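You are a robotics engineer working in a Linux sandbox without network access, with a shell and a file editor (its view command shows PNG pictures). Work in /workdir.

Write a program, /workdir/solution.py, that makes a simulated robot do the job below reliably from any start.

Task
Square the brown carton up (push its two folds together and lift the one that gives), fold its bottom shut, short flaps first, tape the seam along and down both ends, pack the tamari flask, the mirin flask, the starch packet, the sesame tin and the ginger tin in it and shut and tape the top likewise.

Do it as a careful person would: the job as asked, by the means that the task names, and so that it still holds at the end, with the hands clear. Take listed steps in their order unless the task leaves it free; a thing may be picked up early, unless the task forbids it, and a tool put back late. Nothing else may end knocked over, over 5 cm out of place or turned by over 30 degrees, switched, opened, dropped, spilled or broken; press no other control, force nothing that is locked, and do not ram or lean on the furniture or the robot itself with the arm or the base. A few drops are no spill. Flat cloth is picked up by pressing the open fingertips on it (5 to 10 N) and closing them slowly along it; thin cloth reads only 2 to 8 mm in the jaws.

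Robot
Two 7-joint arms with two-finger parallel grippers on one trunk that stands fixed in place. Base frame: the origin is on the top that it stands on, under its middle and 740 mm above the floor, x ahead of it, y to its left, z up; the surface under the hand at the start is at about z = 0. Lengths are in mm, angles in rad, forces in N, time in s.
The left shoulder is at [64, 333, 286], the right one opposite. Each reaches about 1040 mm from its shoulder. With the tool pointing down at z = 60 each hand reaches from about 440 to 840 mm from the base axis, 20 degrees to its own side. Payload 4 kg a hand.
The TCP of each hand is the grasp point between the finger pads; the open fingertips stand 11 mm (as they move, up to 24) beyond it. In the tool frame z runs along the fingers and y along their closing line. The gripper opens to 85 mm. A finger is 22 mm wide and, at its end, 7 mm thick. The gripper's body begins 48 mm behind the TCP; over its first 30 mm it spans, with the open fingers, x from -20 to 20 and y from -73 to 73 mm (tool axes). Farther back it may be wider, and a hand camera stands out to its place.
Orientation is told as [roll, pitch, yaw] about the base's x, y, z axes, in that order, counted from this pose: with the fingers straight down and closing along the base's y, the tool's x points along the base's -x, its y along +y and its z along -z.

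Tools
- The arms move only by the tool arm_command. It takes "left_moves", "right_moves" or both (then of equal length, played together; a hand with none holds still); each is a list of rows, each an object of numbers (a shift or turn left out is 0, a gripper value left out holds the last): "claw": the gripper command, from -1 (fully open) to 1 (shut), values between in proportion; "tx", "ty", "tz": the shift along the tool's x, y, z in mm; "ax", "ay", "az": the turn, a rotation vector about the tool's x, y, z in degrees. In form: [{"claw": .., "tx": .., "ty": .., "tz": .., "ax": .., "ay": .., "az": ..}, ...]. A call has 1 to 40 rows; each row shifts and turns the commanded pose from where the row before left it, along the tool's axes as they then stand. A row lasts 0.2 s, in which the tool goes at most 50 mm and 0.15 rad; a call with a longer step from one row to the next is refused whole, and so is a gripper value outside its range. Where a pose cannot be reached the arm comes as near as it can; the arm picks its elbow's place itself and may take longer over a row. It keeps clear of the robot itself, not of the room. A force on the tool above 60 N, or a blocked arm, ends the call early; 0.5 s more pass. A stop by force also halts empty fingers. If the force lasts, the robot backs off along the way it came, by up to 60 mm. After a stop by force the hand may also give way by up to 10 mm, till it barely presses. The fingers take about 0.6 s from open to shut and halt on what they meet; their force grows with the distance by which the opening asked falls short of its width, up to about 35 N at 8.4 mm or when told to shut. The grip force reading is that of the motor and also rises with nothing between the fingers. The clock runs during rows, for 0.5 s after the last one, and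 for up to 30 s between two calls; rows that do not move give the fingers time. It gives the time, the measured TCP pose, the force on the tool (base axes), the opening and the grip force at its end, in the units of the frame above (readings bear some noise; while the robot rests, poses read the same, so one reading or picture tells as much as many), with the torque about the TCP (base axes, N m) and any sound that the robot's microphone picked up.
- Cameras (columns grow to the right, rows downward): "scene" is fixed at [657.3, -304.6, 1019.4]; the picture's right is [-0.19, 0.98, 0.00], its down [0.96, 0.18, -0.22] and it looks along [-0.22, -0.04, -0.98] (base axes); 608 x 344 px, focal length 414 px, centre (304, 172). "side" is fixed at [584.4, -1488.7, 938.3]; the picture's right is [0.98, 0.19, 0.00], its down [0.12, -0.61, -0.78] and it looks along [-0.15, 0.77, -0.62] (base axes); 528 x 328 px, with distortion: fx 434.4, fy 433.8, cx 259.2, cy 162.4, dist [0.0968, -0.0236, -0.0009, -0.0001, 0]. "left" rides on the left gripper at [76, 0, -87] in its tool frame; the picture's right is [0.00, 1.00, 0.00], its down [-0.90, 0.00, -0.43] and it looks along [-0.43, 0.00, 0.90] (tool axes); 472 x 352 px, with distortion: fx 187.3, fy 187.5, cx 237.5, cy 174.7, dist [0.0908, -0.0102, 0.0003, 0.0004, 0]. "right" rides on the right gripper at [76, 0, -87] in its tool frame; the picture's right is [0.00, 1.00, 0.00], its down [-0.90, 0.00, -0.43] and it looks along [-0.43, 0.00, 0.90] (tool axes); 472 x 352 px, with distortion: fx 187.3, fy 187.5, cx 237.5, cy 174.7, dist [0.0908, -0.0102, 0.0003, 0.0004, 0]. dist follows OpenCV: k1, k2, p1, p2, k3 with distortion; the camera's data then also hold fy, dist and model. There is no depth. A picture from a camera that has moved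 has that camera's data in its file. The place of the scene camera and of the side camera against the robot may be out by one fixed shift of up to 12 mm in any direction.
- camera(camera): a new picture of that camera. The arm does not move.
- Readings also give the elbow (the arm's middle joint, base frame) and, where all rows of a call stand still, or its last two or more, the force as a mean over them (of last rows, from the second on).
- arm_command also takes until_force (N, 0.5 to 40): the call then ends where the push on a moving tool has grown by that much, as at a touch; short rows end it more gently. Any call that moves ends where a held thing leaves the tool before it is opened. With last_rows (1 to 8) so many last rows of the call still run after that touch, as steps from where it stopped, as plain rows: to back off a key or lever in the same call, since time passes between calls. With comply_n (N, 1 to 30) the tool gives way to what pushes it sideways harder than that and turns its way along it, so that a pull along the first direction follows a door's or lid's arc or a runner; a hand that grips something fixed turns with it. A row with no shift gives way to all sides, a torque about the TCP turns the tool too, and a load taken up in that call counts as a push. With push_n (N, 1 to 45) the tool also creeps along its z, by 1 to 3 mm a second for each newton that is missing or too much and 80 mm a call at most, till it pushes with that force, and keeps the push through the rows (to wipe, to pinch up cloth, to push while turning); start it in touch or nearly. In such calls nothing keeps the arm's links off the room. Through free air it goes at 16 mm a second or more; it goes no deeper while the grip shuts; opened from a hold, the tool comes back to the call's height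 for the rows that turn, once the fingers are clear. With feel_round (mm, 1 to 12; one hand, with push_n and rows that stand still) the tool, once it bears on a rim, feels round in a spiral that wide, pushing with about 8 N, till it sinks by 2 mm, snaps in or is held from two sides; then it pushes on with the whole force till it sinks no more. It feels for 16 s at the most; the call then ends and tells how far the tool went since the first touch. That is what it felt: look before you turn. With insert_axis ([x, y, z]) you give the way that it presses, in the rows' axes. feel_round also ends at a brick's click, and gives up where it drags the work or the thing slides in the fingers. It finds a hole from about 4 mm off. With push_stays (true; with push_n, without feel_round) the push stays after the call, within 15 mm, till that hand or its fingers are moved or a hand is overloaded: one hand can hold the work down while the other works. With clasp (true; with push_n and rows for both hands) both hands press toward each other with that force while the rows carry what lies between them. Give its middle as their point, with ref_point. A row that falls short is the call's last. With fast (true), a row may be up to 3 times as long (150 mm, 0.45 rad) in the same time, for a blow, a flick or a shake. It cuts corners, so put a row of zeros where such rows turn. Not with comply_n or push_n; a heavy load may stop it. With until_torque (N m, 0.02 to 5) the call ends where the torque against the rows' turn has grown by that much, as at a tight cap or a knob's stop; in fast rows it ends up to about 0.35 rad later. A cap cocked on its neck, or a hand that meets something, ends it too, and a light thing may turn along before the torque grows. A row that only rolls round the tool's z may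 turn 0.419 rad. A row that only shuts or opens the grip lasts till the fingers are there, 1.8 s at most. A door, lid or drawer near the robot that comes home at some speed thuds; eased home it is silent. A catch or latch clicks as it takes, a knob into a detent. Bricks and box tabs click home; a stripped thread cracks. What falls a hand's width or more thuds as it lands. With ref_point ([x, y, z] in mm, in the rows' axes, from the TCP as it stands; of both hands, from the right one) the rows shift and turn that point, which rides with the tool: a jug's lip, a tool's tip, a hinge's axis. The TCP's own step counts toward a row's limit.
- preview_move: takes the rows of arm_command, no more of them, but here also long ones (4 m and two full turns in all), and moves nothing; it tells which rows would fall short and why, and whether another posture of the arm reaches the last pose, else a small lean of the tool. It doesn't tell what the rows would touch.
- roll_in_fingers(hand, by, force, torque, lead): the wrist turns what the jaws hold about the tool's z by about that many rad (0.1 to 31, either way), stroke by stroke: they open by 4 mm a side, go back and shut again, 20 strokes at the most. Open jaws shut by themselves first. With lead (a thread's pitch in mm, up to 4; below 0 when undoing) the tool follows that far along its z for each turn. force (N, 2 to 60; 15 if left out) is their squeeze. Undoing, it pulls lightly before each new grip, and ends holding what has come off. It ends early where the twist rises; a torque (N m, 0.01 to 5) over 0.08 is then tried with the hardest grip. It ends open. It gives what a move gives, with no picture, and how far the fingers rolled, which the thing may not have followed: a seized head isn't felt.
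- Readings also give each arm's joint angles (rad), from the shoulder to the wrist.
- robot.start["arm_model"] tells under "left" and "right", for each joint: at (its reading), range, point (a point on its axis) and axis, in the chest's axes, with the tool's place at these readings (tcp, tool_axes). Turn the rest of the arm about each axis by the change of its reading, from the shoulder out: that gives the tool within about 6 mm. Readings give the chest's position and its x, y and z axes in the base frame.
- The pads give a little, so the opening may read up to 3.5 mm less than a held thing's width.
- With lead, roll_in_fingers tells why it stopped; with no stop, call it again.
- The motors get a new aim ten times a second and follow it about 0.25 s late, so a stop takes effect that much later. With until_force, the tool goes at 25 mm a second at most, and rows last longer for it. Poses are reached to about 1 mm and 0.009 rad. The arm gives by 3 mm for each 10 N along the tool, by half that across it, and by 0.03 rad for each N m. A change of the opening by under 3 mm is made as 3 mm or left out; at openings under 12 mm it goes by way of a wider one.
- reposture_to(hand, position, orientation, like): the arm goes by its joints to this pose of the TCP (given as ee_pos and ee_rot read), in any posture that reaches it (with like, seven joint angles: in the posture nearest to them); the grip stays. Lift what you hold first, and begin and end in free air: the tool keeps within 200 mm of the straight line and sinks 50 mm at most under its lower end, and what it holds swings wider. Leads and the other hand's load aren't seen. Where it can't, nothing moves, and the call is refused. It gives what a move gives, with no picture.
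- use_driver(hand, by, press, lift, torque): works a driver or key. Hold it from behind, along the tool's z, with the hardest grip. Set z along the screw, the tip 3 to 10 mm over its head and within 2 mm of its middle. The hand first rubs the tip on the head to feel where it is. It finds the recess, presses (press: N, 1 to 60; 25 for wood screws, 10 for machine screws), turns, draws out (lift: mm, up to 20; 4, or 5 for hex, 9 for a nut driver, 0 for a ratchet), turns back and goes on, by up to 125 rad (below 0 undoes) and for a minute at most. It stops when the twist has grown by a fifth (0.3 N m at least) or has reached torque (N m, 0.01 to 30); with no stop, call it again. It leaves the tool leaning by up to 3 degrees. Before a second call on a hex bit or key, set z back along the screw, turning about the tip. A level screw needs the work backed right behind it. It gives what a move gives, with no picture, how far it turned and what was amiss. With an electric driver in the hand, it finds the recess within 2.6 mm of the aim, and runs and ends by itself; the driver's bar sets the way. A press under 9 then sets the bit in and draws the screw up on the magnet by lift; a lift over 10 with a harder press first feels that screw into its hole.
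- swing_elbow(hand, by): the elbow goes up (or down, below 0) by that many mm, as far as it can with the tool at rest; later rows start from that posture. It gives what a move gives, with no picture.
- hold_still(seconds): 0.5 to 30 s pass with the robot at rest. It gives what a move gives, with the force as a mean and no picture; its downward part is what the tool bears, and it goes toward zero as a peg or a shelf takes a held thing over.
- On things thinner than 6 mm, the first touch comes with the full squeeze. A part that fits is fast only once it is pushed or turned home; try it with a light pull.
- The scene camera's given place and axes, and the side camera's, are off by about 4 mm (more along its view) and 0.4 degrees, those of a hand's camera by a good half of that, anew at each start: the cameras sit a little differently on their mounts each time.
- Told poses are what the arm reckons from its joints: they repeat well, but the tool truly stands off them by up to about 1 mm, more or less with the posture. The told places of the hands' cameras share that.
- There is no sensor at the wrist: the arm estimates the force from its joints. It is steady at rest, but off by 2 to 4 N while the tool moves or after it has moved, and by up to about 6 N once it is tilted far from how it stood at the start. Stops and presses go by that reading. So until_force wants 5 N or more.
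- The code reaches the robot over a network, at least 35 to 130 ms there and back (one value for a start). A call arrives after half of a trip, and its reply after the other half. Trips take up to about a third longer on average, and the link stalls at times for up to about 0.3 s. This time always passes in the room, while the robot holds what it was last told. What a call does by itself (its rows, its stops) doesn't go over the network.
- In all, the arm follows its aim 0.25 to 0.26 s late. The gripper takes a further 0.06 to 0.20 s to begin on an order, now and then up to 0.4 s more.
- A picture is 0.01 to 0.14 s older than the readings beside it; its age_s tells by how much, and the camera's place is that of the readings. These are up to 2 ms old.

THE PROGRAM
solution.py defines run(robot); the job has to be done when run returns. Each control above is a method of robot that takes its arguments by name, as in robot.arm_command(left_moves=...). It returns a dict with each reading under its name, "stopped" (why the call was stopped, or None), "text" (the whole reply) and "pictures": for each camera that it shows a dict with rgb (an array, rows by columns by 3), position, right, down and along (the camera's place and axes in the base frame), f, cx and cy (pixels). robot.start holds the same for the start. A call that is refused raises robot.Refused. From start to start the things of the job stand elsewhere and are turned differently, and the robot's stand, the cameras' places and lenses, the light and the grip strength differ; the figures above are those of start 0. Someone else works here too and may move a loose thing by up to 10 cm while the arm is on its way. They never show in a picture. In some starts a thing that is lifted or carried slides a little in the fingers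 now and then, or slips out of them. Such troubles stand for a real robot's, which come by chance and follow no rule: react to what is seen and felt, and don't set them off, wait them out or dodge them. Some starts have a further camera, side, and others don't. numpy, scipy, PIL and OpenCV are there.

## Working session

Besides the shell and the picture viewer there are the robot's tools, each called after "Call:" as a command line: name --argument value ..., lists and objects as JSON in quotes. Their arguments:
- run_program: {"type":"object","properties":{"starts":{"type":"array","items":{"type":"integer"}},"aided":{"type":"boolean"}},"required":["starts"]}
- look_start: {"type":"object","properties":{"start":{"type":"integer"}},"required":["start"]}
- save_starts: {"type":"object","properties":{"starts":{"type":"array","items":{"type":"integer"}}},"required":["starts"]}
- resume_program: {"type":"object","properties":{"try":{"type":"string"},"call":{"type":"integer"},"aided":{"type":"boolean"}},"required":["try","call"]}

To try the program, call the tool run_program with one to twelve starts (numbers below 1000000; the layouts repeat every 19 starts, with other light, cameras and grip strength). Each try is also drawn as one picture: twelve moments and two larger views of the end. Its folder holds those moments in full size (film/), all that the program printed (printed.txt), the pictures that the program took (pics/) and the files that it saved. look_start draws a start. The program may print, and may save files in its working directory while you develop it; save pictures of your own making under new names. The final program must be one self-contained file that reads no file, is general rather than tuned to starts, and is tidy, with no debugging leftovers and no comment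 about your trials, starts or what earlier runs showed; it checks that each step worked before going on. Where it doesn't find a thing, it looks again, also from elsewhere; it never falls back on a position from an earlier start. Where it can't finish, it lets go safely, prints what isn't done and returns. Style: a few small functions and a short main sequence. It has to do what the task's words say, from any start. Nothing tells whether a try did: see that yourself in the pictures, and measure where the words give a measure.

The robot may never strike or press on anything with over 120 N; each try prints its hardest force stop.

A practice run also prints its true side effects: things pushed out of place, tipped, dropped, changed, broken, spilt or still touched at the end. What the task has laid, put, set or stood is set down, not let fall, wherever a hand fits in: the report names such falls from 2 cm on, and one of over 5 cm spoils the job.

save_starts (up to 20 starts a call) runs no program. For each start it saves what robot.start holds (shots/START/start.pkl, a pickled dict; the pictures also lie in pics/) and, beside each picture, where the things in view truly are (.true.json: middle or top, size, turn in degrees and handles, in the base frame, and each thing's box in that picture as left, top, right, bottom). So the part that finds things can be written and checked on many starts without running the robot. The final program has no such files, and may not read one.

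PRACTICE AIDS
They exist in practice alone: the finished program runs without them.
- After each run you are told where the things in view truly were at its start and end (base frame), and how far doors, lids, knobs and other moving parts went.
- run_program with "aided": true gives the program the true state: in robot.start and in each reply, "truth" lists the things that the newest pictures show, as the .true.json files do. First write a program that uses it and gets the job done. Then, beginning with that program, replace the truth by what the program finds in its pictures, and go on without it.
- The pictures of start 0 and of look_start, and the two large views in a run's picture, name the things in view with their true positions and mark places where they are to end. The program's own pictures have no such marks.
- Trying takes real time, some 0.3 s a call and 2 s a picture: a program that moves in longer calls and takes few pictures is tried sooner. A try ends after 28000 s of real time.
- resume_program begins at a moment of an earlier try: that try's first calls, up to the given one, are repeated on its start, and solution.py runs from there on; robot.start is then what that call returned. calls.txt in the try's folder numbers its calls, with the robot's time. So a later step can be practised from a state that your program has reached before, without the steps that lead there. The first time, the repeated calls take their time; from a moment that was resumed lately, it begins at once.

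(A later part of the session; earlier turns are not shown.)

Call:
run_program --starts '[420,421,422,423,424,425,426,427,428,429]'

```text
start 420: the program ran to its end; ended at 1092 s after 416 calls; force stops 0; side effects: none; picture: runs/107_start420/film.png
truly, at the start (base frame, mm): brown carton middle [477.0, -697.0, 2.0], turned -41.0 degrees; tamari flask middle [335.0, -547.0, 17.0], turned -66.0 degrees; brown carton inside top [450.0, -728.0, 74.0], turned -41.0 degrees; mirin flask middle [315.0, -410.0, 17.0], turned 115.0 degrees; starch packet middle [429.0, -491.0, 18.0], turned 138.0 degrees; sesame tin middle [404.0, -359.0, 19.0], turned 169.0 degrees; ginger tin middle [549.0, -486.0, 20.0], turned 151.0 degrees; brown carton left top flap middle [507.0, -616.0, 8.0], turned to 0.0 degrees (shut 90.0, open 0.0); brown carton left wall middle [455.0, -677.0, 8.0], turned to 2.0 degrees (shut 90.0, open 0.0); brown carton front top flap middle [532.0, -633.0, 2.0], turned to 0.0 degrees (shut 90.0, open 0.0); brown carton left bottom flap middle [402.0, -737.0, 8.0], turned to 0.0 degrees (shut 90.0, open 0.0); brown carton front bottom flap middle [422.0, -760.0, 2.0], turned to 0.0 degrees (shut 90.0, open 0.0); brown carton back top flap middle [638.0, -725.0, 11.0], turned to 0.0 degrees (shut 90.0, open 0.0); brown carton back wall middle [583.0, -788.0, 11.0], turned to 178.0 degrees (shut 90.0, open 0.0)
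truly, at the end (base frame, mm): brown carton middle [208.0, -58.0, 50.0], turned 75.0 degrees; tamari flask middle [307.0, 3.0, 24.0], turned 166.0 degrees; brown carton inside top [277.0, -77.0, 8.0], turned 75.0 degrees; mirin flask middle [290.0, -44.0, 24.0], turned -15.0 degrees; starch packet middle [267.0, -148.0, 25.0], turned -15.0 degrees; sesame tin middle [242.0, -75.0, 23.0], turned -112.0 degrees; ginger tin middle [313.0, -95.0, 25.0], turned -108.0 degrees; red tape gun middle [818.0, -757.0, 29.0], turned 50.0 degrees; brown carton right top flap middle [295.0, -12.0, 94.0], turned to 90.0 degrees (shut 90.0, open 0.0); brown carton front top flap middle [242.0, -67.0, 98.0], turned to 90.3 degrees (shut 90.0, open 0.0); brown carton back top flap middle [312.0, -84.0, 98.0], turned to 90.3 degrees (shut 90.0, open 0.0); skewer brace middle [1033.0, -872.0, 7.0], turned 15.0 degrees; chicken chunk middle [962.0, -940.0, 20.0], turned -163.0 degrees; brown carton right wall middle [304.0, 22.0, 50.0], turned to 89.2 degrees (shut 90.0, open 0.0); chicken chunk middle [911.0, -991.0, 20.0], turned 135.0 degrees; brown carton left top flap middle [260.0, -140.0, 94.0], turned to 90.0 degrees (shut 90.0, open 0.0)
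truly, parts that move: brown carton left top flap turns from 90 (shut) to 0 (open) degrees: 0 at the start, -0.7 to 129.9 on the way, 90 at the end; brown carton left wall turns from 90 (shut) to 0 (open) degrees: 2 at the start, 2 to 135 on the way, 89.2 at the end; brown carton front top flap turns from 90 (shut) to 0 (open) degrees: 0 at the start, -52.8 to 90.4 on the way, 90.3 at the end; brown carton left bottom flap turns from 90 (shut) to 0 (open) degrees: 0 at the start, 0 to 129.7 on the way, 89.7 at the end; brown carton front bottom flap turns from 90 (shut) to 0 (open) degrees: 0 at the start, -3.1 to 90.4 on the way, 90 at the end; brown carton back top flap turns from 90 (shut) to 0 (open) degrees: 0 at the start, -51.7 to 90.3 on the way, 90.3 at the end; brown carton back wall turns from 90 (shut) to 0 (open) degrees: 178 at the start, 45 to 178 on the way, 90.8 at the end; brown carton back bottom flap turns from 90 (shut) to 0 (open) degrees: 0 at the start, -59.8 to 90.3 on the way, 90 at the end
The carton is packed and taped shut.

start 421: the program ran to its end; ended at 1045 s after 405 calls; force stops 0; side effects: none; picture: runs/107_start421/film.png
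truly, at the start (base frame, mm): brown carton middle [422.0, -502.0, 2.0], turned -53.0 degrees; tamari flask middle [211.0, -491.0, 17.0], turned -105.0 degrees; brown carton inside top [389.0, -527.0, 74.0], turned -53.0 degrees; mirin flask middle [281.0, -375.0, 17.0], turned -45.0 degrees; starch packet middle [331.0, -287.0, 18.0], turned 30.0 degrees; sesame tin middle [398.0, -211.0, 19.0], turned -22.0 degrees; ginger tin middle [503.0, -323.0, 20.0], turned -163.0 degrees; brown carton left wall middle [404.0, -478.0, 8.0], turned to 2.0 degrees (shut 90.0, open 0.0); brown carton left top flap middle [468.0, -430.0, 8.0], turned to 0.0 degrees (shut 90.0, open 0.0); brown carton left bottom flap middle [340.0, -526.0, 8.0], turned to 0.0 degrees (shut 90.0, open 0.0); brown carton front top flap middle [490.0, -452.0, 2.0], turned to 0.0 degrees (shut 90.0, open 0.0); brown carton front bottom flap middle [355.0, -552.0, 2.0], turned to 0.0 degrees (shut 90.0, open 0.0); brown carton back wall middle [506.0, -614.0, 11.0], turned to 178.0 degrees (shut 90.0, open 0.0); brown carton back top flap middle [573.0, -564.0, 11.0], turned to 0.0 degrees (shut 90.0, open 0.0); brown carton back bottom flap middle [439.0, -664.0, 11.0], turned to 0.0 degrees (shut 90.0, open 0.0); brown carton right wall middle [524.0, -639.0, 4.0], turned to 2.0 degrees (shut 90.0, open 0.0)
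truly, at the end (base frame, mm): brown carton middle [209.0, -58.0, 50.0], turned 75.0 degrees; tamari flask middle [303.0, 4.0, 24.0], turned 166.0 degrees; brown carton inside top [279.0, -76.0, 8.0], turned 75.0 degrees; mirin flask middle [291.0, -45.0, 24.0], turned 165.0 degrees; starch packet middle [272.0, -139.0, 25.0], turned 166.0 degrees; sesame tin middle [239.0, -78.0, 24.0], turned 44.0 degrees; ginger tin middle [313.0, -95.0, 25.0], turned -78.0 degrees; red tape gun middle [700.0, -666.0, 29.0], turned 45.0 degrees; brown carton right top flap middle [296.0, -11.0, 94.0], turned to 90.0 degrees (shut 90.0, open 0.0); chicken chunk middle [856.0, -834.0, 20.0], turned -163.0 degrees; skewer brace middle [927.0, -766.0, 7.0], turned 15.0 degrees; brown carton front top flap middle [244.0, -67.0, 98.0], turned to 90.3 degrees (shut 90.0, open 0.0); brown carton back top flap middle [314.0, -84.0, 98.0], turned to 90.3 degrees (shut 90.0, open 0.0); chicken chunk middle [805.0, -885.0, 20.0], turned 135.0 degrees; brown carton right wall middle [304.0, 23.0, 50.0], turned to 89.6 degrees (shut 90.0, open 0.0); brown carton left top flap middle [262.0, -139.0, 94.0], turned to 90.0 degrees (shut 90.0, open 0.0)
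truly, parts that move: brown carton left wall turns from 90 (shut) to 0 (open) degrees: 2 at the start, 2 to 134.4 on the way, 89.6 at the end; brown carton left top flap turns from 90 (shut) to 0 (open) degrees: 0 at the start, -0.7 to 128.4 on the way, 90 at the end; brown carton left bottom flap turns from 90 (shut) to 0 (open) degrees: 0 at the start, 0 to 131.6 on the way, 89.7 at the end; brown carton front top flap turns from 90 (shut) to 0 (open) degrees: 0 at the start, -53 to 90.7 on the way, 90.3 at the end; brown carton front bottom flap turns from 90 (shut) to 0 (open) degrees: 0 at the start, -2.6 to 90.4 on the way, 90 at the end; brown carton back wall turns from 90 (shut) to 0 (open) degrees: 178 at the start, 45.6 to 178 on the way, 90.4 at the end; brown carton back top flap turns from 90 (shut) to 0 (open) degrees: 0 at the start, -55.5 to 90.3 on the way, 90.3 at the end; brown carton back bottom flap turns from 90 (shut) to 0 (open) degrees: 0 at the start, -59 to 90.3 on the way, 90 at the end
The carton is packed and taped shut.

start 422: the program ran to its end; ended at 1195 s after 460 calls; force stops 0; side effects: none; picture: runs/107_start422/film.png
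truly, at the start (base frame, mm): brown carton middle [454.0, -555.0, 2.0], turned -73.0 degrees; tamari flask middle [310.0, -435.0, 17.0], turned 111.0 degrees; brown carton inside top [414.0, -567.0, 74.0], turned -73.0 degrees; mirin flask middle [536.0, -387.0, 17.0], turned 154.0 degrees; starch packet middle [414.0, -185.0, 18.0], turned -86.0 degrees; sesame tin middle [356.0, -309.0, 19.0], turned -48.0 degrees; ginger tin middle [440.0, -330.0, 20.0], turned -47.0 degrees; brown carton left top flap middle [522.0, -503.0, 8.0], turned to 0.0 degrees (shut 90.0, open 0.0); brown carton front top flap middle [534.0, -531.0, 2.0], turned to 0.0 degrees (shut 90.0, open 0.0); brown carton left wall middle [445.0, -526.0, 8.0], turned to 2.0 degrees (shut 90.0, open 0.0); brown carton back top flap middle [574.0, -665.0, 11.0], turned to 0.0 degrees (shut 90.0, open 0.0); brown carton back wall middle [494.0, -689.0, 11.0], turned to 178.0 degrees (shut 90.0, open 0.0); brown carton left bottom flap middle [369.0, -549.0, 8.0], turned to 0.0 degrees (shut 90.0, open 0.0); brown carton front bottom flap middle [374.0, -579.0, 2.0], turned to 0.0 degrees (shut 90.0, open 0.0); brown carton right top flap middle [579.0, -695.0, 4.0], turned to -0.0 degrees (shut 90.0, open 0.0); brown carton right wall middle [503.0, -718.0, 4.0], turned to 2.0 degrees (shut 90.0, open 0.0)
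truly, at the end (base frame, mm): brown carton middle [210.0, -58.0, 50.0], turned 75.0 degrees; tamari flask middle [309.0, 2.0, 24.0], turned -14.0 degrees; brown carton inside top [279.0, -77.0, 8.0], turned 75.0 degrees; mirin flask middle [295.0, -45.0, 24.0], turned -15.0 degrees; starch packet middle [271.0, -144.0, 25.0], turned 166.0 degrees; sesame tin middle [245.0, -75.0, 23.0], turned 35.0 degrees; ginger tin middle [313.0, -98.0, 25.0], turned 13.0 degrees; red tape gun middle [751.0, -698.0, 29.0], turned 46.0 degrees; brown carton right top flap middle [298.0, -13.0, 94.0], turned to 90.0 degrees (shut 90.0, open 0.0); chicken chunk middle [891.0, -870.0, 20.0], turned -163.0 degrees; skewer brace middle [963.0, -802.0, 7.0], turned 15.0 degrees; brown carton front top flap middle [245.0, -68.0, 98.0], turned to 90.3 degrees (shut 90.0, open 0.0); brown carton back top flap middle [315.0, -85.0, 98.0], turned to 90.3 degrees (shut 90.0, open 0.0); carton leaflet middle [830.0, -379.0, 133.0], turned -46.0 degrees; chicken chunk middle [840.0, -921.0, 20.0], turned 135.0 degrees; brown carton right wall middle [307.0, 22.0, 50.0], turned to 89.1 degrees (shut 90.0, open 0.0)
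truly, parts that move: brown carton left top flap turns from 90 (shut) to 0 (open) degrees: 0 at the start, -0.7 to 129.3 on the way, 90 at the end; brown carton front top flap turns from 90 (shut) to 0 (open) degrees: 0 at the start, -54.9 to 90.4 on the way, 90.3 at the end; brown carton left wall turns from 90 (shut) to 0 (open) degrees: 2 at the start, 2 to 134.6 on the way, 89.1 at the end; brown carton back top flap turns from 90 (shut) to 0 (open) degrees: 0 at the start, -52 to 90.3 on the way, 90.3 at the end; brown carton back wall turns from 90 (shut) to 0 (open) degrees: 178 at the start, 45.4 to 178 on the way, 90.9 at the end; brown carton left bottom flap turns from 90 (shut) to 0 (open) degrees: 0 at the start, 0 to 129.3 on the way, 89.7 at the end; brown carton front bottom flap turns from 90 (shut) to 0 (open) degrees: 0 at the start, -2.8 to 90.4 on the way, 90 at the end; brown carton right top flap turns from 90 (shut) to 0 (open) degrees: -0 at the start, -0.6 to 131.2 on the way, 90 at the end
Trying again: the tape gun slipped in the fingers.
Trying again: stopped (right hand): the held thing left the tool; the commanded pose is now the measured one.
The carton is packed and taped shut.

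start 423: the program ran to its end; ended at 1050 s after 416 calls; force stops 0; side effects: none; picture: runs/107_start423/film.png
truly, at the start (base frame, mm): brown carton middle [439.0, -558.0, 2.0], turned -45.0 degrees; tamari flask middle [261.0, -511.0, 17.0], turned -32.0 degrees; brown carton inside top [409.0, -588.0, 74.0], turned -45.0 degrees; mirin flask middle [419.0, -318.0, 17.0], turned -132.0 degrees; starch packet middle [351.0, -393.0, 18.0], turned 141.0 degrees; sesame tin middle [409.0, -222.0, 19.0], turned -140.0 degrees; ginger tin middle [354.0, -294.0, 20.0], turned 160.0 degrees; brown carton left wall middle [418.0, -537.0, 8.0], turned to 2.0 degrees (shut 90.0, open 0.0); brown carton left top flap middle [474.0, -480.0, 8.0], turned to 0.0 degrees (shut 90.0, open 0.0); brown carton front top flap middle [498.0, -499.0, 2.0], turned to 0.0 degrees (shut 90.0, open 0.0); brown carton left bottom flap middle [361.0, -593.0, 8.0], turned to 0.0 degrees (shut 90.0, open 0.0); brown carton front bottom flap middle [380.0, -617.0, 2.0], turned to 0.0 degrees (shut 90.0, open 0.0); brown carton back wall middle [538.0, -657.0, 11.0], turned to 178.0 degrees (shut 90.0, open 0.0); brown carton back top flap middle [597.0, -598.0, 11.0], turned to 0.0 degrees (shut 90.0, open 0.0); brown carton back bottom flap middle [479.0, -716.0, 11.0], turned to 0.0 degrees (shut 90.0, open 0.0); brown carton right wall middle [559.0, -678.0, 4.0], turned to 2.0 degrees (shut 90.0, open 0.0)
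truly, at the end (base frame, mm): brown carton middle [209.0, -57.0, 50.0], turned 76.0 degrees; tamari flask middle [307.0, 3.0, 24.0], turned 165.0 degrees; brown carton inside top [278.0, -75.0, 8.0], turned 76.0 degrees; mirin flask middle [291.0, -44.0, 24.0], turned -14.0 degrees; starch packet middle [272.0, -140.0, 25.0], turned -14.0 degrees; sesame tin middle [244.0, -75.0, 23.0], turned -55.0 degrees; ginger tin middle [313.0, -98.0, 25.0], turned -131.0 degrees; red tape gun middle [712.0, -775.0, 29.0], turned 45.0 degrees; chicken chunk middle [891.0, -870.0, 20.0], turned -163.0 degrees; chicken chunk middle [840.0, -921.0, 20.0], turned 135.0 degrees; brown carton right top flap middle [294.0, -11.0, 94.0], turned to 90.0 degrees (shut 90.0, open 0.0); skewer brace middle [963.0, -802.0, 7.0], turned 15.0 degrees; brown carton front top flap middle [243.0, -66.0, 98.0], turned to 90.3 degrees (shut 90.0, open 0.0); brown carton back top flap middle [313.0, -85.0, 98.0], turned to 90.3 degrees (shut 90.0, open 0.0); chicken chunk middle [942.0, -921.0, 20.0], turned -116.0 degrees; brown carton right wall middle [303.0, 23.0, 50.0], turned to 90.7 degrees (shut 90.0, open 0.0)
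truly, parts that move: brown carton left wall turns from 90 (shut) to 0 (open) degrees: 2 at the start, 2 to 134.7 on the way, 90.7 at the end; brown carton left top flap turns from 90 (shut) to 0 (open) degrees: 0 at the start, -0.6 to 129.8 on the way, 90 at the end; brown carton front top flap turns from 90 (shut) to 0 (open) degrees: 0 at the start, -54.6 to 90.4 on the way, 90.3 at the end; brown carton left bottom flap turns from 90 (shut) to 0 (open) degrees: 0 at the start, 0 to 130.2 on the way, 89.7 at the end; brown carton front bottom flap turns from 90 (shut) to 0 (open) degrees: 0 at the start, -2.3 to 90.4 on the way, 90 at the end; brown carton back wall turns from 90 (shut) to 0 (open) degrees: 178 at the start, 45.3 to 178 on the way, 89.3 at the end; brown carton back top flap turns from 90 (shut) to 0 (open) degrees: 0 at the start, -52.1 to 90.3 on the way, 90.3 at the end; brown carton back bottom flap turns from 90 (shut) to 0 (open) degrees: 0 at the start, -61.1 to 90.3 on the way, 90 at the end
The carton is packed and taped shut.

start 424: the program ran to its end; ended at 1119 s after 440 calls; force stops 0; side effects: none; picture: runs/107_start424/film.png
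truly, at the start (base frame, mm): brown carton middle [472.0, -557.0, 2.0], turned 41.0 degrees; tamari flask middle [251.0, -516.0, 17.0], turned -25.0 degrees; brown carton inside top [500.0, -589.0, 74.0], turned 41.0 degrees; mirin flask middle [324.0, -426.0, 17.0], turned 67.0 degrees; starch packet middle [461.0, -280.0, 18.0], turned -63.0 degrees; sesame tin middle [282.0, -327.0, 19.0], turned -79.0 degrees; ginger tin middle [411.0, -368.0, 20.0], turned 96.0 degrees; brown carton left wall middle [450.0, -577.0, 8.0], turned to 2.0 degrees (shut 90.0, open 0.0); brown carton left bottom flap middle [502.0, -637.0, 8.0], turned to 0.0 degrees (shut 90.0, open 0.0); brown carton left top flap middle [397.0, -516.0, 8.0], turned to 0.0 degrees (shut 90.0, open 0.0); brown carton front bottom flap middle [528.0, -620.0, 2.0], turned to 0.0 degrees (shut 90.0, open 0.0); carton leaflet middle [676.0, -256.0, 133.0], turned -51.0 degrees; brown carton front top flap middle [417.0, -494.0, 2.0], turned to 0.0 degrees (shut 90.0, open 0.0); brown carton back wall middle [578.0, -465.0, 11.0], turned to 178.0 degrees (shut 90.0, open 0.0); brown carton back bottom flap middle [633.0, -528.0, 11.0], turned to 0.0 degrees (shut 90.0, open 0.0); brown carton back top flap middle [523.0, -402.0, 11.0], turned to 0.0 degrees (shut 90.0, open 0.0)
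truly, at the end (base frame, mm): brown carton middle [207.0, -57.0, 50.0], turned 74.0 degrees; tamari flask middle [307.0, 4.0, 24.0], turned 166.0 degrees; brown carton inside top [277.0, -77.0, 8.0], turned 74.0 degrees; mirin flask middle [295.0, -44.0, 24.0], turned 166.0 degrees; starch packet middle [268.0, -144.0, 25.0], turned 166.0 degrees; sesame tin middle [241.0, -73.0, 23.0], turned -24.0 degrees; ginger tin middle [317.0, -94.0, 25.0], turned 164.0 degrees; red tape gun middle [720.0, -683.0, 29.0], turned 34.0 degrees; brown carton right top flap middle [296.0, -11.0, 94.0], turned to 90.0 degrees (shut 90.0, open 0.0); brown carton front top flap middle [242.0, -67.0, 98.0], turned to 90.3 degrees (shut 90.0, open 0.0); brown carton back top flap middle [312.0, -83.0, 98.0], turned to 90.3 degrees (shut 90.0, open 0.0); chicken chunk middle [891.0, -870.0, 20.0], turned -163.0 degrees; brown carton right wall middle [305.0, 23.0, 50.0], turned to 88.3 degrees (shut 90.0, open 0.0); skewer brace middle [963.0, -802.0, 7.0], turned 15.0 degrees; chicken chunk middle [840.0, -921.0, 20.0], turned 135.0 degrees; brown carton left top flap middle [258.0, -138.0, 94.0], turned to 90.0 degrees (shut 90.0, open 0.0)
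truly, parts that move: brown carton left wall turns from 90 (shut) to 0 (open) degrees: 2 at the start, 2 to 131.4 on the way, 88.3 at the end; brown carton left bottom flap turns from 90 (shut) to 0 (open) degrees: 0 at the start, -0.3 to 133.2 on the way, 89.7 at the end; brown carton left top flap turns from 90 (shut) to 0 (open) degrees: 0 at the start, -0.4 to 129.6 on the way, 90 at the end; brown carton front bottom flap turns from 90 (shut) to 0 (open) degrees: 0 at the start, -2.8 to 90.5 on the way, 90 at the end; brown carton front top flap turns from 90 (shut) to 0 (open) degrees: 0 at the start, -52.6 to 91.2 on the way, 90.3 at the end; brown carton back wall turns from 90 (shut) to 0 (open) degrees: 178 at the start, 48.6 to 178 on the way, 91.7 at the end; brown carton back bottom flap turns from 90 (shut) to 0 (open) degrees: 0 at the start, -79.8 to 90.3 on the way, 90 at the end; brown carton back top flap turns from 90 (shut) to 0 (open) degrees: 0 at the start, -54.8 to 90.3 on the way, 90.3 at the end
Trying again: the flap is not between the fingers.
The carton is packed and taped shut.

start 425: the program ran to its end; ended at 1085 s after 417 calls; force stops 0; side effects: none; picture: runs/107_start425/film.png
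truly, at the start (base frame, mm): brown carton middle [439.0, -558.0, 2.0], turned -45.0 degrees; tamari flask middle [227.0, -487.0, 17.0], turned -42.0 degrees; brown carton inside top [409.0, -588.0, 74.0], turned -45.0 degrees; mirin flask middle [280.0, -434.0, 17.0], turned -49.0 degrees; starch packet middle [335.0, -376.0, 18.0], turned -40.0 degrees; sesame tin middle [484.0, -279.0, 19.0], turned 156.0 degrees; ginger tin middle [515.0, -415.0, 20.0], turned 119.0 degrees; brown carton left wall middle [418.0, -537.0, 8.0], turned to 2.0 degrees (shut 90.0, open 0.0); brown carton left bottom flap middle [361.0, -593.0, 8.0], turned to 0.0 degrees (shut 90.0, open 0.0); brown carton left top flap middle [474.0, -480.0, 8.0], turned to 0.0 degrees (shut 90.0, open 0.0); brown carton front bottom flap middle [380.0, -617.0, 2.0], turned to 0.0 degrees (shut 90.0, open 0.0); brown carton front top flap middle [498.0, -499.0, 2.0], turned to 0.0 degrees (shut 90.0, open 0.0); brown carton back wall middle [538.0, -657.0, 11.0], turned to 178.0 degrees (shut 90.0, open 0.0); brown carton back bottom flap middle [479.0, -716.0, 11.0], turned to 0.0 degrees (shut 90.0, open 0.0); brown carton back top flap middle [597.0, -598.0, 11.0], turned to 0.0 degrees (shut 90.0, open 0.0)
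truly, at the end (base frame, mm): brown carton middle [209.0, -60.0, 50.0], turned 74.0 degrees; tamari flask middle [306.0, 1.0, 24.0], turned 166.0 degrees; brown carton inside top [278.0, -79.0, 8.0], turned 74.0 degrees; mirin flask middle [292.0, -47.0, 24.0], turned 166.0 degrees; starch packet middle [270.0, -143.0, 25.0], turned 164.0 degrees; sesame tin middle [241.0, -82.0, 24.0], turned -130.0 degrees; ginger tin middle [311.0, -99.0, 25.0], turned -170.0 degrees; red tape gun middle [713.0, -774.0, 29.0], turned 45.0 degrees; chicken chunk middle [891.0, -870.0, 20.0], turned -163.0 degrees; chicken chunk middle [840.0, -921.0, 20.0], turned 135.0 degrees; brown carton right top flap middle [297.0, -14.0, 94.0], turned to 90.0 degrees (shut 90.0, open 0.0); skewer brace middle [963.0, -802.0, 7.0], turned 15.0 degrees; brown carton front top flap middle [243.0, -69.0, 98.0], turned to 90.3 degrees (shut 90.0, open 0.0); brown carton back top flap middle [314.0, -86.0, 98.0], turned to 90.3 degrees (shut 90.0, open 0.0); chicken chunk middle [942.0, -921.0, 20.0], turned -116.0 degrees; brown carton right wall middle [306.0, 21.0, 50.0], turned to 88.5 degrees (shut 90.0, open 0.0)
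truly, parts that move: brown carton left wall turns from 90 (shut) to 0 (open) degrees: 2 at the start, 2 to 134.5 on the way, 88.5 at the end; brown carton left bottom flap turns from 90 (shut) to 0 (open) degrees: 0 at the start, 0 to 131.4 on the way, 89.7 at the end; brown carton left top flap turns from 90 (shut) to 0 (open) degrees: 0 at the start, -0.7 to 130.2 on the way, 90 at the end; brown carton front bottom flap turns from 90 (shut) to 0 (open) degrees: 0 at the start, -2.8 to 91.1 on the way, 90 at the end; brown carton front top flap turns from 90 (shut) to 0 (open) degrees: 0 at the start, -52.9 to 91.2 on the way, 90.3 at the end; brown carton back wall turns from 90 (shut) to 0 (open) degrees: 178 at the start, 45.5 to 178 on the way, 91.5 at the end; brown carton back bottom flap turns from 90 (shut) to 0 (open) degrees: 0 at the start, -61.1 to 90.3 on the way, 90 at the end; brown carton back top flap turns from 90 (shut) to 0 (open) degrees: 0 at the start, -56.6 to 90.3 on the way, 90.3 at the end
The carton is packed and taped shut.

start 426: the program ran to its end; ended at 1039 s after 402 calls; force stops 0; side effects: none; picture: runs/107_start426/film.png
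truly, at the start (base frame, mm): brown carton middle [502.0, -675.0, 2.0], turned -30.0 degrees; tamari flask middle [284.0, -583.0, 17.0], turned -38.0 degrees; brown carton inside top [481.0, -711.0, 74.0], turned -30.0 degrees; mirin flask middle [356.0, -509.0, 17.0], turned -49.0 degrees; starch packet middle [494.0, -444.0, 18.0], turned -51.0 degrees; sesame tin middle [406.0, -402.0, 19.0], turned -31.0 degrees; ginger tin middle [508.0, -352.0, 20.0], turned -151.0 degrees; brown carton left top flap middle [515.0, -590.0, 8.0], turned to 0.0 degrees (shut 90.0, open 0.0); brown carton front top flap middle [543.0, -602.0, 2.0], turned to 0.0 degrees (shut 90.0, open 0.0); brown carton left wall middle [476.0, -660.0, 8.0], turned to 2.0 degrees (shut 90.0, open 0.0); brown carton left bottom flap middle [436.0, -729.0, 8.0], turned to 0.0 degrees (shut 90.0, open 0.0); brown carton front bottom flap middle [460.0, -748.0, 2.0], turned to 0.0 degrees (shut 90.0, open 0.0); brown carton back top flap middle [665.0, -671.0, 11.0], turned to 0.0 degrees (shut 90.0, open 0.0); brown carton back wall middle [624.0, -744.0, 11.0], turned to 178.0 degrees (shut 90.0, open 0.0); brown carton back bottom flap middle [582.0, -817.0, 11.0], turned to 0.0 degrees (shut 90.0, open 0.0); carton leaflet middle [823.0, -395.0, 133.0], turned -40.0 degrees
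truly, at the end (base frame, mm): brown carton middle [208.0, -58.0, 50.0], turned 75.0 degrees; tamari flask middle [305.0, 3.0, 24.0], turned 166.0 degrees; mirin flask middle [294.0, -45.0, 24.0], turned 166.0 degrees; starch packet middle [269.0, -141.0, 25.0], turned 166.0 degrees; sesame tin middle [237.0, -77.0, 24.0], turned 43.0 degrees; ginger tin middle [311.0, -97.0, 25.0], turned -79.0 degrees; red tape gun middle [773.0, -811.0, 29.0], turned 52.0 degrees; brown carton right top flap middle [295.0, -12.0, 94.0], turned to 90.0 degrees (shut 90.0, open 0.0); chicken chunk middle [962.0, -940.0, 20.0], turned -163.0 degrees; chicken chunk middle [911.0, -991.0, 20.0], turned 135.0 degrees; brown carton front top flap middle [243.0, -67.0, 98.0], turned to 90.3 degrees (shut 90.0, open 0.0); brown carton back top flap middle [313.0, -84.0, 98.0], turned to 90.3 degrees (shut 90.0, open 0.0); skewer brace middle [1033.0, -872.0, 7.0], turned 15.0 degrees; brown carton right wall middle [304.0, 23.0, 50.0], turned to 89.3 degrees (shut 90.0, open 0.0); brown carton left top flap middle [261.0, -140.0, 94.0], turned to 90.0 degrees (shut 90.0, open 0.0); chicken chunk middle [1013.0, -991.0, 20.0], turned -116.0 degrees
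truly, parts that move: brown carton left top flap turns from 90 (shut) to 0 (open) degrees: 0 at the start, -0.8 to 128.9 on the way, 90 at the end; brown carton front top flap turns from 90 (shut) to 0 (open) degrees: 0 at the start, -52.8 to 90.6 on the way, 90.3 at the end; brown carton left wall turns from 90 (shut) to 0 (open) degrees: 2 at the start, 2 to 134.6 on the way, 89.3 at the end; brown carton left bottom flap turns from 90 (shut) to 0 (open) degrees: 0 at the start, 0 to 131.4 on the way, 89.7 at the end; brown carton front bottom flap turns from 90 (shut) to 0 (open) degrees: 0 at the start, -2.6 to 90.4 on the way, 90 at the end; brown carton back top flap turns from 90 (shut) to 0 (open) degrees: 0 at the start, -55.7 to 90.3 on the way, 90.3 at the end; brown carton back wall turns from 90 (shut) to 0 (open) degrees: 178 at the start, 45.4 to 178 on the way, 90.7 at the end; brown carton back bottom flap turns from 90 (shut) to 0 (open) degrees: 0 at the start, -60 to 90.3 on the way, 90 at the end
The carton is packed and taped shut.

start 427: the program ran to its end; ended at 1051 s after 404 calls; force stops 0; side effects: none; picture: runs/107_start427/film.png
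truly, at the start (base frame, mm): brown carton middle [467.0, -435.0, 2.0], turned -39.0 degrees; tamari flask middle [189.0, -460.0, 17.0], turned -4.0 degrees; brown carton inside top [440.0, -467.0, 74.0], turned -39.0 degrees; mirin flask middle [361.0, -193.0, 17.0], turned 130.0 degrees; starch packet middle [309.0, -357.0, 18.0], turned 25.0 degrees; sesame tin middle [455.0, -243.0, 19.0], turned -157.0 degrees; ginger tin middle [366.0, -292.0, 20.0], turned -138.0 degrees; brown carton left bottom flap middle [393.0, -478.0, 8.0], turned to 0.0 degrees (shut 90.0, open 0.0); brown carton front bottom flap middle [414.0, -500.0, 2.0], turned to 0.0 degrees (shut 90.0, open 0.0); brown carton left wall middle [443.0, -416.0, 8.0], turned to 2.0 degrees (shut 90.0, open 0.0); brown carton back bottom flap middle [522.0, -588.0, 11.0], turned to 0.0 degrees (shut 90.0, open 0.0); brown carton back wall middle [575.0, -523.0, 11.0], turned to 178.0 degrees (shut 90.0, open 0.0); brown carton right bottom flap middle [548.0, -604.0, 4.0], turned to -0.0 degrees (shut 90.0, open 0.0); brown carton left top flap middle [494.0, -354.0, 8.0], turned to 0.0 degrees (shut 90.0, open 0.0); brown carton front top flap middle [519.0, -369.0, 2.0], turned to 0.0 degrees (shut 90.0, open 0.0); brown carton right wall middle [599.0, -542.0, 4.0], turned to 2.0 degrees (shut 90.0, open 0.0)
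truly, at the end (base frame, mm): brown carton middle [208.0, -55.0, 50.0], turned 76.0 degrees; tamari flask middle [301.0, 7.0, 24.0], turned 166.0 degrees; brown carton inside top [278.0, -73.0, 8.0], turned 76.0 degrees; mirin flask middle [293.0, -42.0, 24.0], turned -14.0 degrees; starch packet middle [268.0, -142.0, 25.0], turned 167.0 degrees; sesame tin middle [239.0, -75.0, 24.0], turned -107.0 degrees; ginger tin middle [312.0, -96.0, 25.0], turned -67.0 degrees; red tape gun middle [641.0, -707.0, 29.0], turned 46.0 degrees; brown carton right top flap middle [294.0, -9.0, 94.0], turned to 90.0 degrees (shut 90.0, open 0.0); chicken chunk middle [856.0, -834.0, 20.0], turned -163.0 degrees; chicken chunk middle [805.0, -885.0, 20.0], turned 135.0 degrees; brown carton front top flap middle [243.0, -64.0, 98.0], turned to 90.3 degrees (shut 90.0, open 0.0); brown carton back top flap middle [313.0, -82.0, 98.0], turned to 90.3 degrees (shut 90.0, open 0.0); brown carton right wall middle [303.0, 26.0, 50.0], turned to 90.0 degrees (shut 90.0, open 0.0); skewer brace middle [927.0, -766.0, 7.0], turned 15.0 degrees; brown carton left top flap middle [262.0, -137.0, 94.0], turned to 90.0 degrees (shut 90.0, open 0.0)
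truly, parts that move: brown carton left bottom flap turns from 90 (shut) to 0 (open) degrees: 0 at the start, 0 to 130.4 on the way, 89.7 at the end; brown carton front bottom flap turns from 90 (shut) to 0 (open) degrees: 0 at the start, -2.7 to 90.8 on the way, 90 at the end; brown carton left wall turns from 90 (shut) to 0 (open) degrees: 2 at the start, 2 to 134.6 on the way, 90 at the end; brown carton back bottom flap turns from 90 (shut) to 0 (open) degrees: 0 at the start, -59.9 to 90.3 on the way, 90 at the end; brown carton back wall turns from 90 (shut) to 0 (open) degrees: 178 at the start, 45.4 to 178 on the way, 90 at the end; brown carton right bottom flap turns from 90 (shut) to 0 (open) degrees: -0 at the start, -0 to 131.3 on the way, 89.7 at the end; brown carton left top flap turns from 90 (shut) to 0 (open) degrees: 0 at the start, -0.7 to 129.8 on the way, 90 at the end; brown carton front top flap turns from 90 (shut) to 0 (open) degrees: 0 at the start, -52.6 to 90.9 on the way, 90.3 at the end
The carton is packed and taped shut.

start 428: the program ran to its end; ended at 1122 s after 457 calls; force stops 0; side effects: none; picture: runs/107_start428/film.png
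truly, at the start (base frame, mm): brown carton middle [509.0, -678.0, 2.0], turned -26.0 degrees; tamari flask middle [309.0, -577.0, 17.0], turned -56.0 degrees; brown carton inside top [491.0, -716.0, 74.0], turned -26.0 degrees; mirin flask middle [348.0, -518.0, 17.0], turned -56.0 degrees; starch packet middle [427.0, -421.0, 18.0], turned -163.0 degrees; sesame tin middle [391.0, -340.0, 19.0], turned 136.0 degrees; ginger tin middle [553.0, -364.0, 20.0], turned 65.0 degrees; brown carton left top flap middle [517.0, -593.0, 8.0], turned to 0.0 degrees (shut 90.0, open 0.0); brown carton front top flap middle [546.0, -602.0, 2.0], turned to 0.0 degrees (shut 90.0, open 0.0); brown carton left wall middle [482.0, -665.0, 8.0], turned to 2.0 degrees (shut 90.0, open 0.0); brown carton left bottom flap middle [448.0, -737.0, 8.0], turned to 0.0 degrees (shut 90.0, open 0.0); brown carton front bottom flap middle [473.0, -754.0, 2.0], turned to 0.0 degrees (shut 90.0, open 0.0); brown carton back top flap middle [672.0, -663.0, 11.0], turned to 0.0 degrees (shut 90.0, open 0.0)
truly, at the end (base frame, mm): brown carton middle [211.0, -58.0, 50.0], turned 75.0 degrees; tamari flask middle [312.0, 2.0, 24.0], turned 165.0 degrees; mirin flask middle [297.0, -46.0, 24.0], turned 165.0 degrees; starch packet middle [273.0, -142.0, 25.0], turned -14.0 degrees; sesame tin middle [242.0, -78.0, 24.0], turned -137.0 degrees; ginger tin middle [312.0, -98.0, 25.0], turned 136.0 degrees; red tape gun middle [801.0, -800.0, 29.0], turned 52.0 degrees; brown carton right top flap middle [298.0, -12.0, 94.0], turned to 90.0 degrees (shut 90.0, open 0.0); chicken chunk middle [962.0, -940.0, 20.0], turned -163.0 degrees; skewer brace middle [1033.0, -872.0, 7.0], turned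 15.0 degrees; chicken chunk middle [911.0, -991.0, 20.0], turned 135.0 degrees; brown carton front top flap middle [246.0, -67.0, 98.0], turned to 90.3 degrees (shut 90.0, open 0.0); brown carton back top flap middle [316.0, -85.0, 98.0], turned to 90.3 degrees (shut 90.0, open 0.0); brown carton right wall middle [308.0, 22.0, 50.0], turned to 89.4 degrees (shut 90.0, open 0.0); brown carton left top flap middle [263.0, -140.0, 94.0], turned to 90.0 degrees (shut 90.0, open 0.0); carton leaflet middle [839.0, -445.0, 133.0], turned -43.0 degrees
truly, parts that move: brown carton left top flap turns from 90 (shut) to 0 (open) degrees: 0 at the start, -0.4 to 127.8 on the way, 90 at the end; brown carton front top flap turns from 90 (shut) to 0 (open) degrees: 0 at the start, -55.2 to 91.3 on the way, 90.3 at the end; brown carton left wall turns from 90 (shut) to 0 (open) degrees: 2 at the start, 2 to 135 on the way, 89.4 at the end; brown carton left bottom flap turns from 90 (shut) to 0 (open) degrees: 0 at the start, 0 to 132.7 on the way, 89.7 at the end; brown carton front bottom flap turns from 90 (shut) to 0 (open) degrees: 0 at the start, -2.7 to 90.5 on the way, 90 at the end; brown carton back top flap turns from 90 (shut) to 0 (open) degrees: 0 at the start, -51.7 to 90.3 on the way, 90.3 at the end; brown carton back wall turns from 90 (shut) to 0 (open) degrees: 178 at the start, 45 to 178 on the way, 90.6 at the end; brown carton back bottom flap turns from 90 (shut) to 0 (open) degrees: 0 at the start, -59.2 to 90.3 on the way, 90 at the end
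Trying again: the flap slid off the finger.
Trying again: the flap slid off the finger.
Trying again: the flap slid off the finger.
The carton is packed and taped shut.

start 429: the program ran to its end; ended at 1088 s after 418 calls; force stops 0; side effects: none; picture: runs/107_start429/film.png
truly, at the start (base frame, mm): brown carton middle [510.0, -629.0, 2.0], turned -45.0 degrees; tamari flask middle [225.0, -512.0, 17.0], turned -172.0 degrees; brown carton inside top [480.0, -658.0, 74.0], turned -45.0 degrees; mirin flask middle [347.0, -388.0, 17.0], turned 107.0 degrees; starch packet middle [482.0, -446.0, 18.0], turned 135.0 degrees; sesame tin middle [394.0, -518.0, 19.0], turned 68.0 degrees; ginger tin middle [556.0, -355.0, 20.0], turned -20.0 degrees; brown carton left wall middle [489.0, -607.0, 8.0], turned to 2.0 degrees (shut 90.0, open 0.0); brown carton left top flap middle [545.0, -551.0, 8.0], turned to 0.0 degrees (shut 90.0, open 0.0); brown carton front top flap middle [569.0, -569.0, 2.0], turned to 0.0 degrees (shut 90.0, open 0.0); brown carton left bottom flap middle [432.0, -664.0, 8.0], turned to 0.0 degrees (shut 90.0, open 0.0); brown carton front bottom flap middle [451.0, -688.0, 2.0], turned to 0.0 degrees (shut 90.0, open 0.0); brown carton back wall middle [609.0, -728.0, 11.0], turned to 178.0 degrees (shut 90.0, open 0.0); brown carton back top flap middle [668.0, -668.0, 11.0], turned to 0.0 degrees (shut 90.0, open 0.0); brown carton back bottom flap middle [549.0, -787.0, 11.0], turned to 0.0 degrees (shut 90.0, open 0.0); brown carton right wall middle [630.0, -749.0, 4.0], turned to 2.0 degrees (shut 90.0, open 0.0)
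truly, at the end (base frame, mm): brown carton middle [207.0, -57.0, 50.0], turned 74.0 degrees; tamari flask middle [302.0, 5.0, 24.0], turned -14.0 degrees; brown carton inside top [276.0, -77.0, 8.0], turned 74.0 degrees; mirin flask middle [290.0, -43.0, 24.0], turned -15.0 degrees; starch packet middle [270.0, -139.0, 25.0], turned -15.0 degrees; sesame tin middle [240.0, -75.0, 24.0], turned 162.0 degrees; ginger tin middle [309.0, -93.0, 25.0], turned 48.0 degrees; red tape gun middle [784.0, -846.0, 29.0], turned 46.0 degrees; chicken chunk middle [962.0, -940.0, 20.0], turned -163.0 degrees; chicken chunk middle [911.0, -991.0, 20.0], turned 135.0 degrees; brown carton right top flap middle [297.0, -11.0, 94.0], turned to 90.0 degrees (shut 90.0, open 0.0); skewer brace middle [1033.0, -872.0, 7.0], turned 15.0 degrees; brown carton front top flap middle [242.0, -67.0, 98.0], turned to 90.3 degrees (shut 90.0, open 0.0); brown carton back top flap middle [312.0, -82.0, 98.0], turned to 90.3 degrees (shut 90.0, open 0.0); brown carton right wall middle [306.0, 23.0, 50.0], turned to 88.0 degrees (shut 90.0, open 0.0); chicken chunk middle [1013.0, -991.0, 20.0], turned -116.0 degrees
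truly, parts that move: brown carton left wall turns from 90 (shut) to 0 (open) degrees: 2 at the start, 2 to 134.4 on the way, 88 at the end; brown carton left top flap turns from 90 (shut) to 0 (open) degrees: 0 at the start, -0.7 to 130.2 on the way, 90 at the end; brown carton front top flap turns from 90 (shut) to 0 (open) degrees: 0 at the start, -53.9 to 90.6 on the way, 90.3 at the end; brown carton left bottom flap turns from 90 (shut) to 0 (open) degrees: 0 at the start, 0 to 130.2 on the way, 89.7 at the end; brown carton front bottom flap turns from 90 (shut) to 0 (open) degrees: 0 at the start, -3.2 to 90.4 on the way, 90 at the end; brown carton back wall turns from 90 (shut) to 0 (open) degrees: 178 at the start, 45.6 to 178 on the way, 92 at the end; brown carton back top flap turns from 90 (shut) to 0 (open) degrees: 0 at the start, -51.7 to 90.3 on the way, 90.3 at the end; brown carton back bottom flap turns from 90 (shut) to 0 (open) degrees: 0 at the start, -60.4 to 90.3 on the way, 90 at the end
The carton is packed and taped shut.
```

```bash
cd /workdir; cp solution.py final_v2.py; rm -rf src_v2; cp -r src src_v2; cat /tmp/sheet.py; python /tmp/sheet.py runs/107_start*
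```

```text
import sys,glob,json,os,cv2,numpy as np
sys.path.insert(0,'/workdir')
import prog as P
def load(f):
    j=json.load(open(f[:-4]+'.json')); return j
rows=[]
for run in sys.argv[1:]:
    fs=sorted(glob.glob(run+'/pics/*_right.png')); tiles=[]
    for f in fs:
        j=load(f); n=int(os.path.basename(f)[:3]); pos=P.at(P.BASE,j['position'])
        l=f'{run}/pics/{n-1:03d}_left.png'
        if os.path.exists(l) and abs(pos[2]-230)<14 and pos[1]<40 or os.path.exists(l) and abs(pos[2]-299)<8 and pos[1]<40:
            for g in (l,f):
                im=cv2.imread(g); h,w=im.shape[:2]
                im=im[h//2-150:h//2+50,w//2-100:w//2+100] if g==l else im[h//2-175:h//2+65,w//2-120:w//2+120]
                tiles.append(cv2.resize(im,(200,200),interpolation=cv2.INTER_AREA))
    tiles=(tiles+[np.zeros((200,200,3),np.uint8)]*4)[:4]
    r=np.hstack(tiles); cv2.putText(r,run.split('start')[-1],(2,14),0,.55,(0,255,255),2); rows.append(r)
if len(rows)%2: rows.append(rows[0]*0)
cv2.imwrite('/workdir/v/a.png',np.vstack([np.hstack(rows[i:i+2]) for i in range(0,len(rows),2)]))
```

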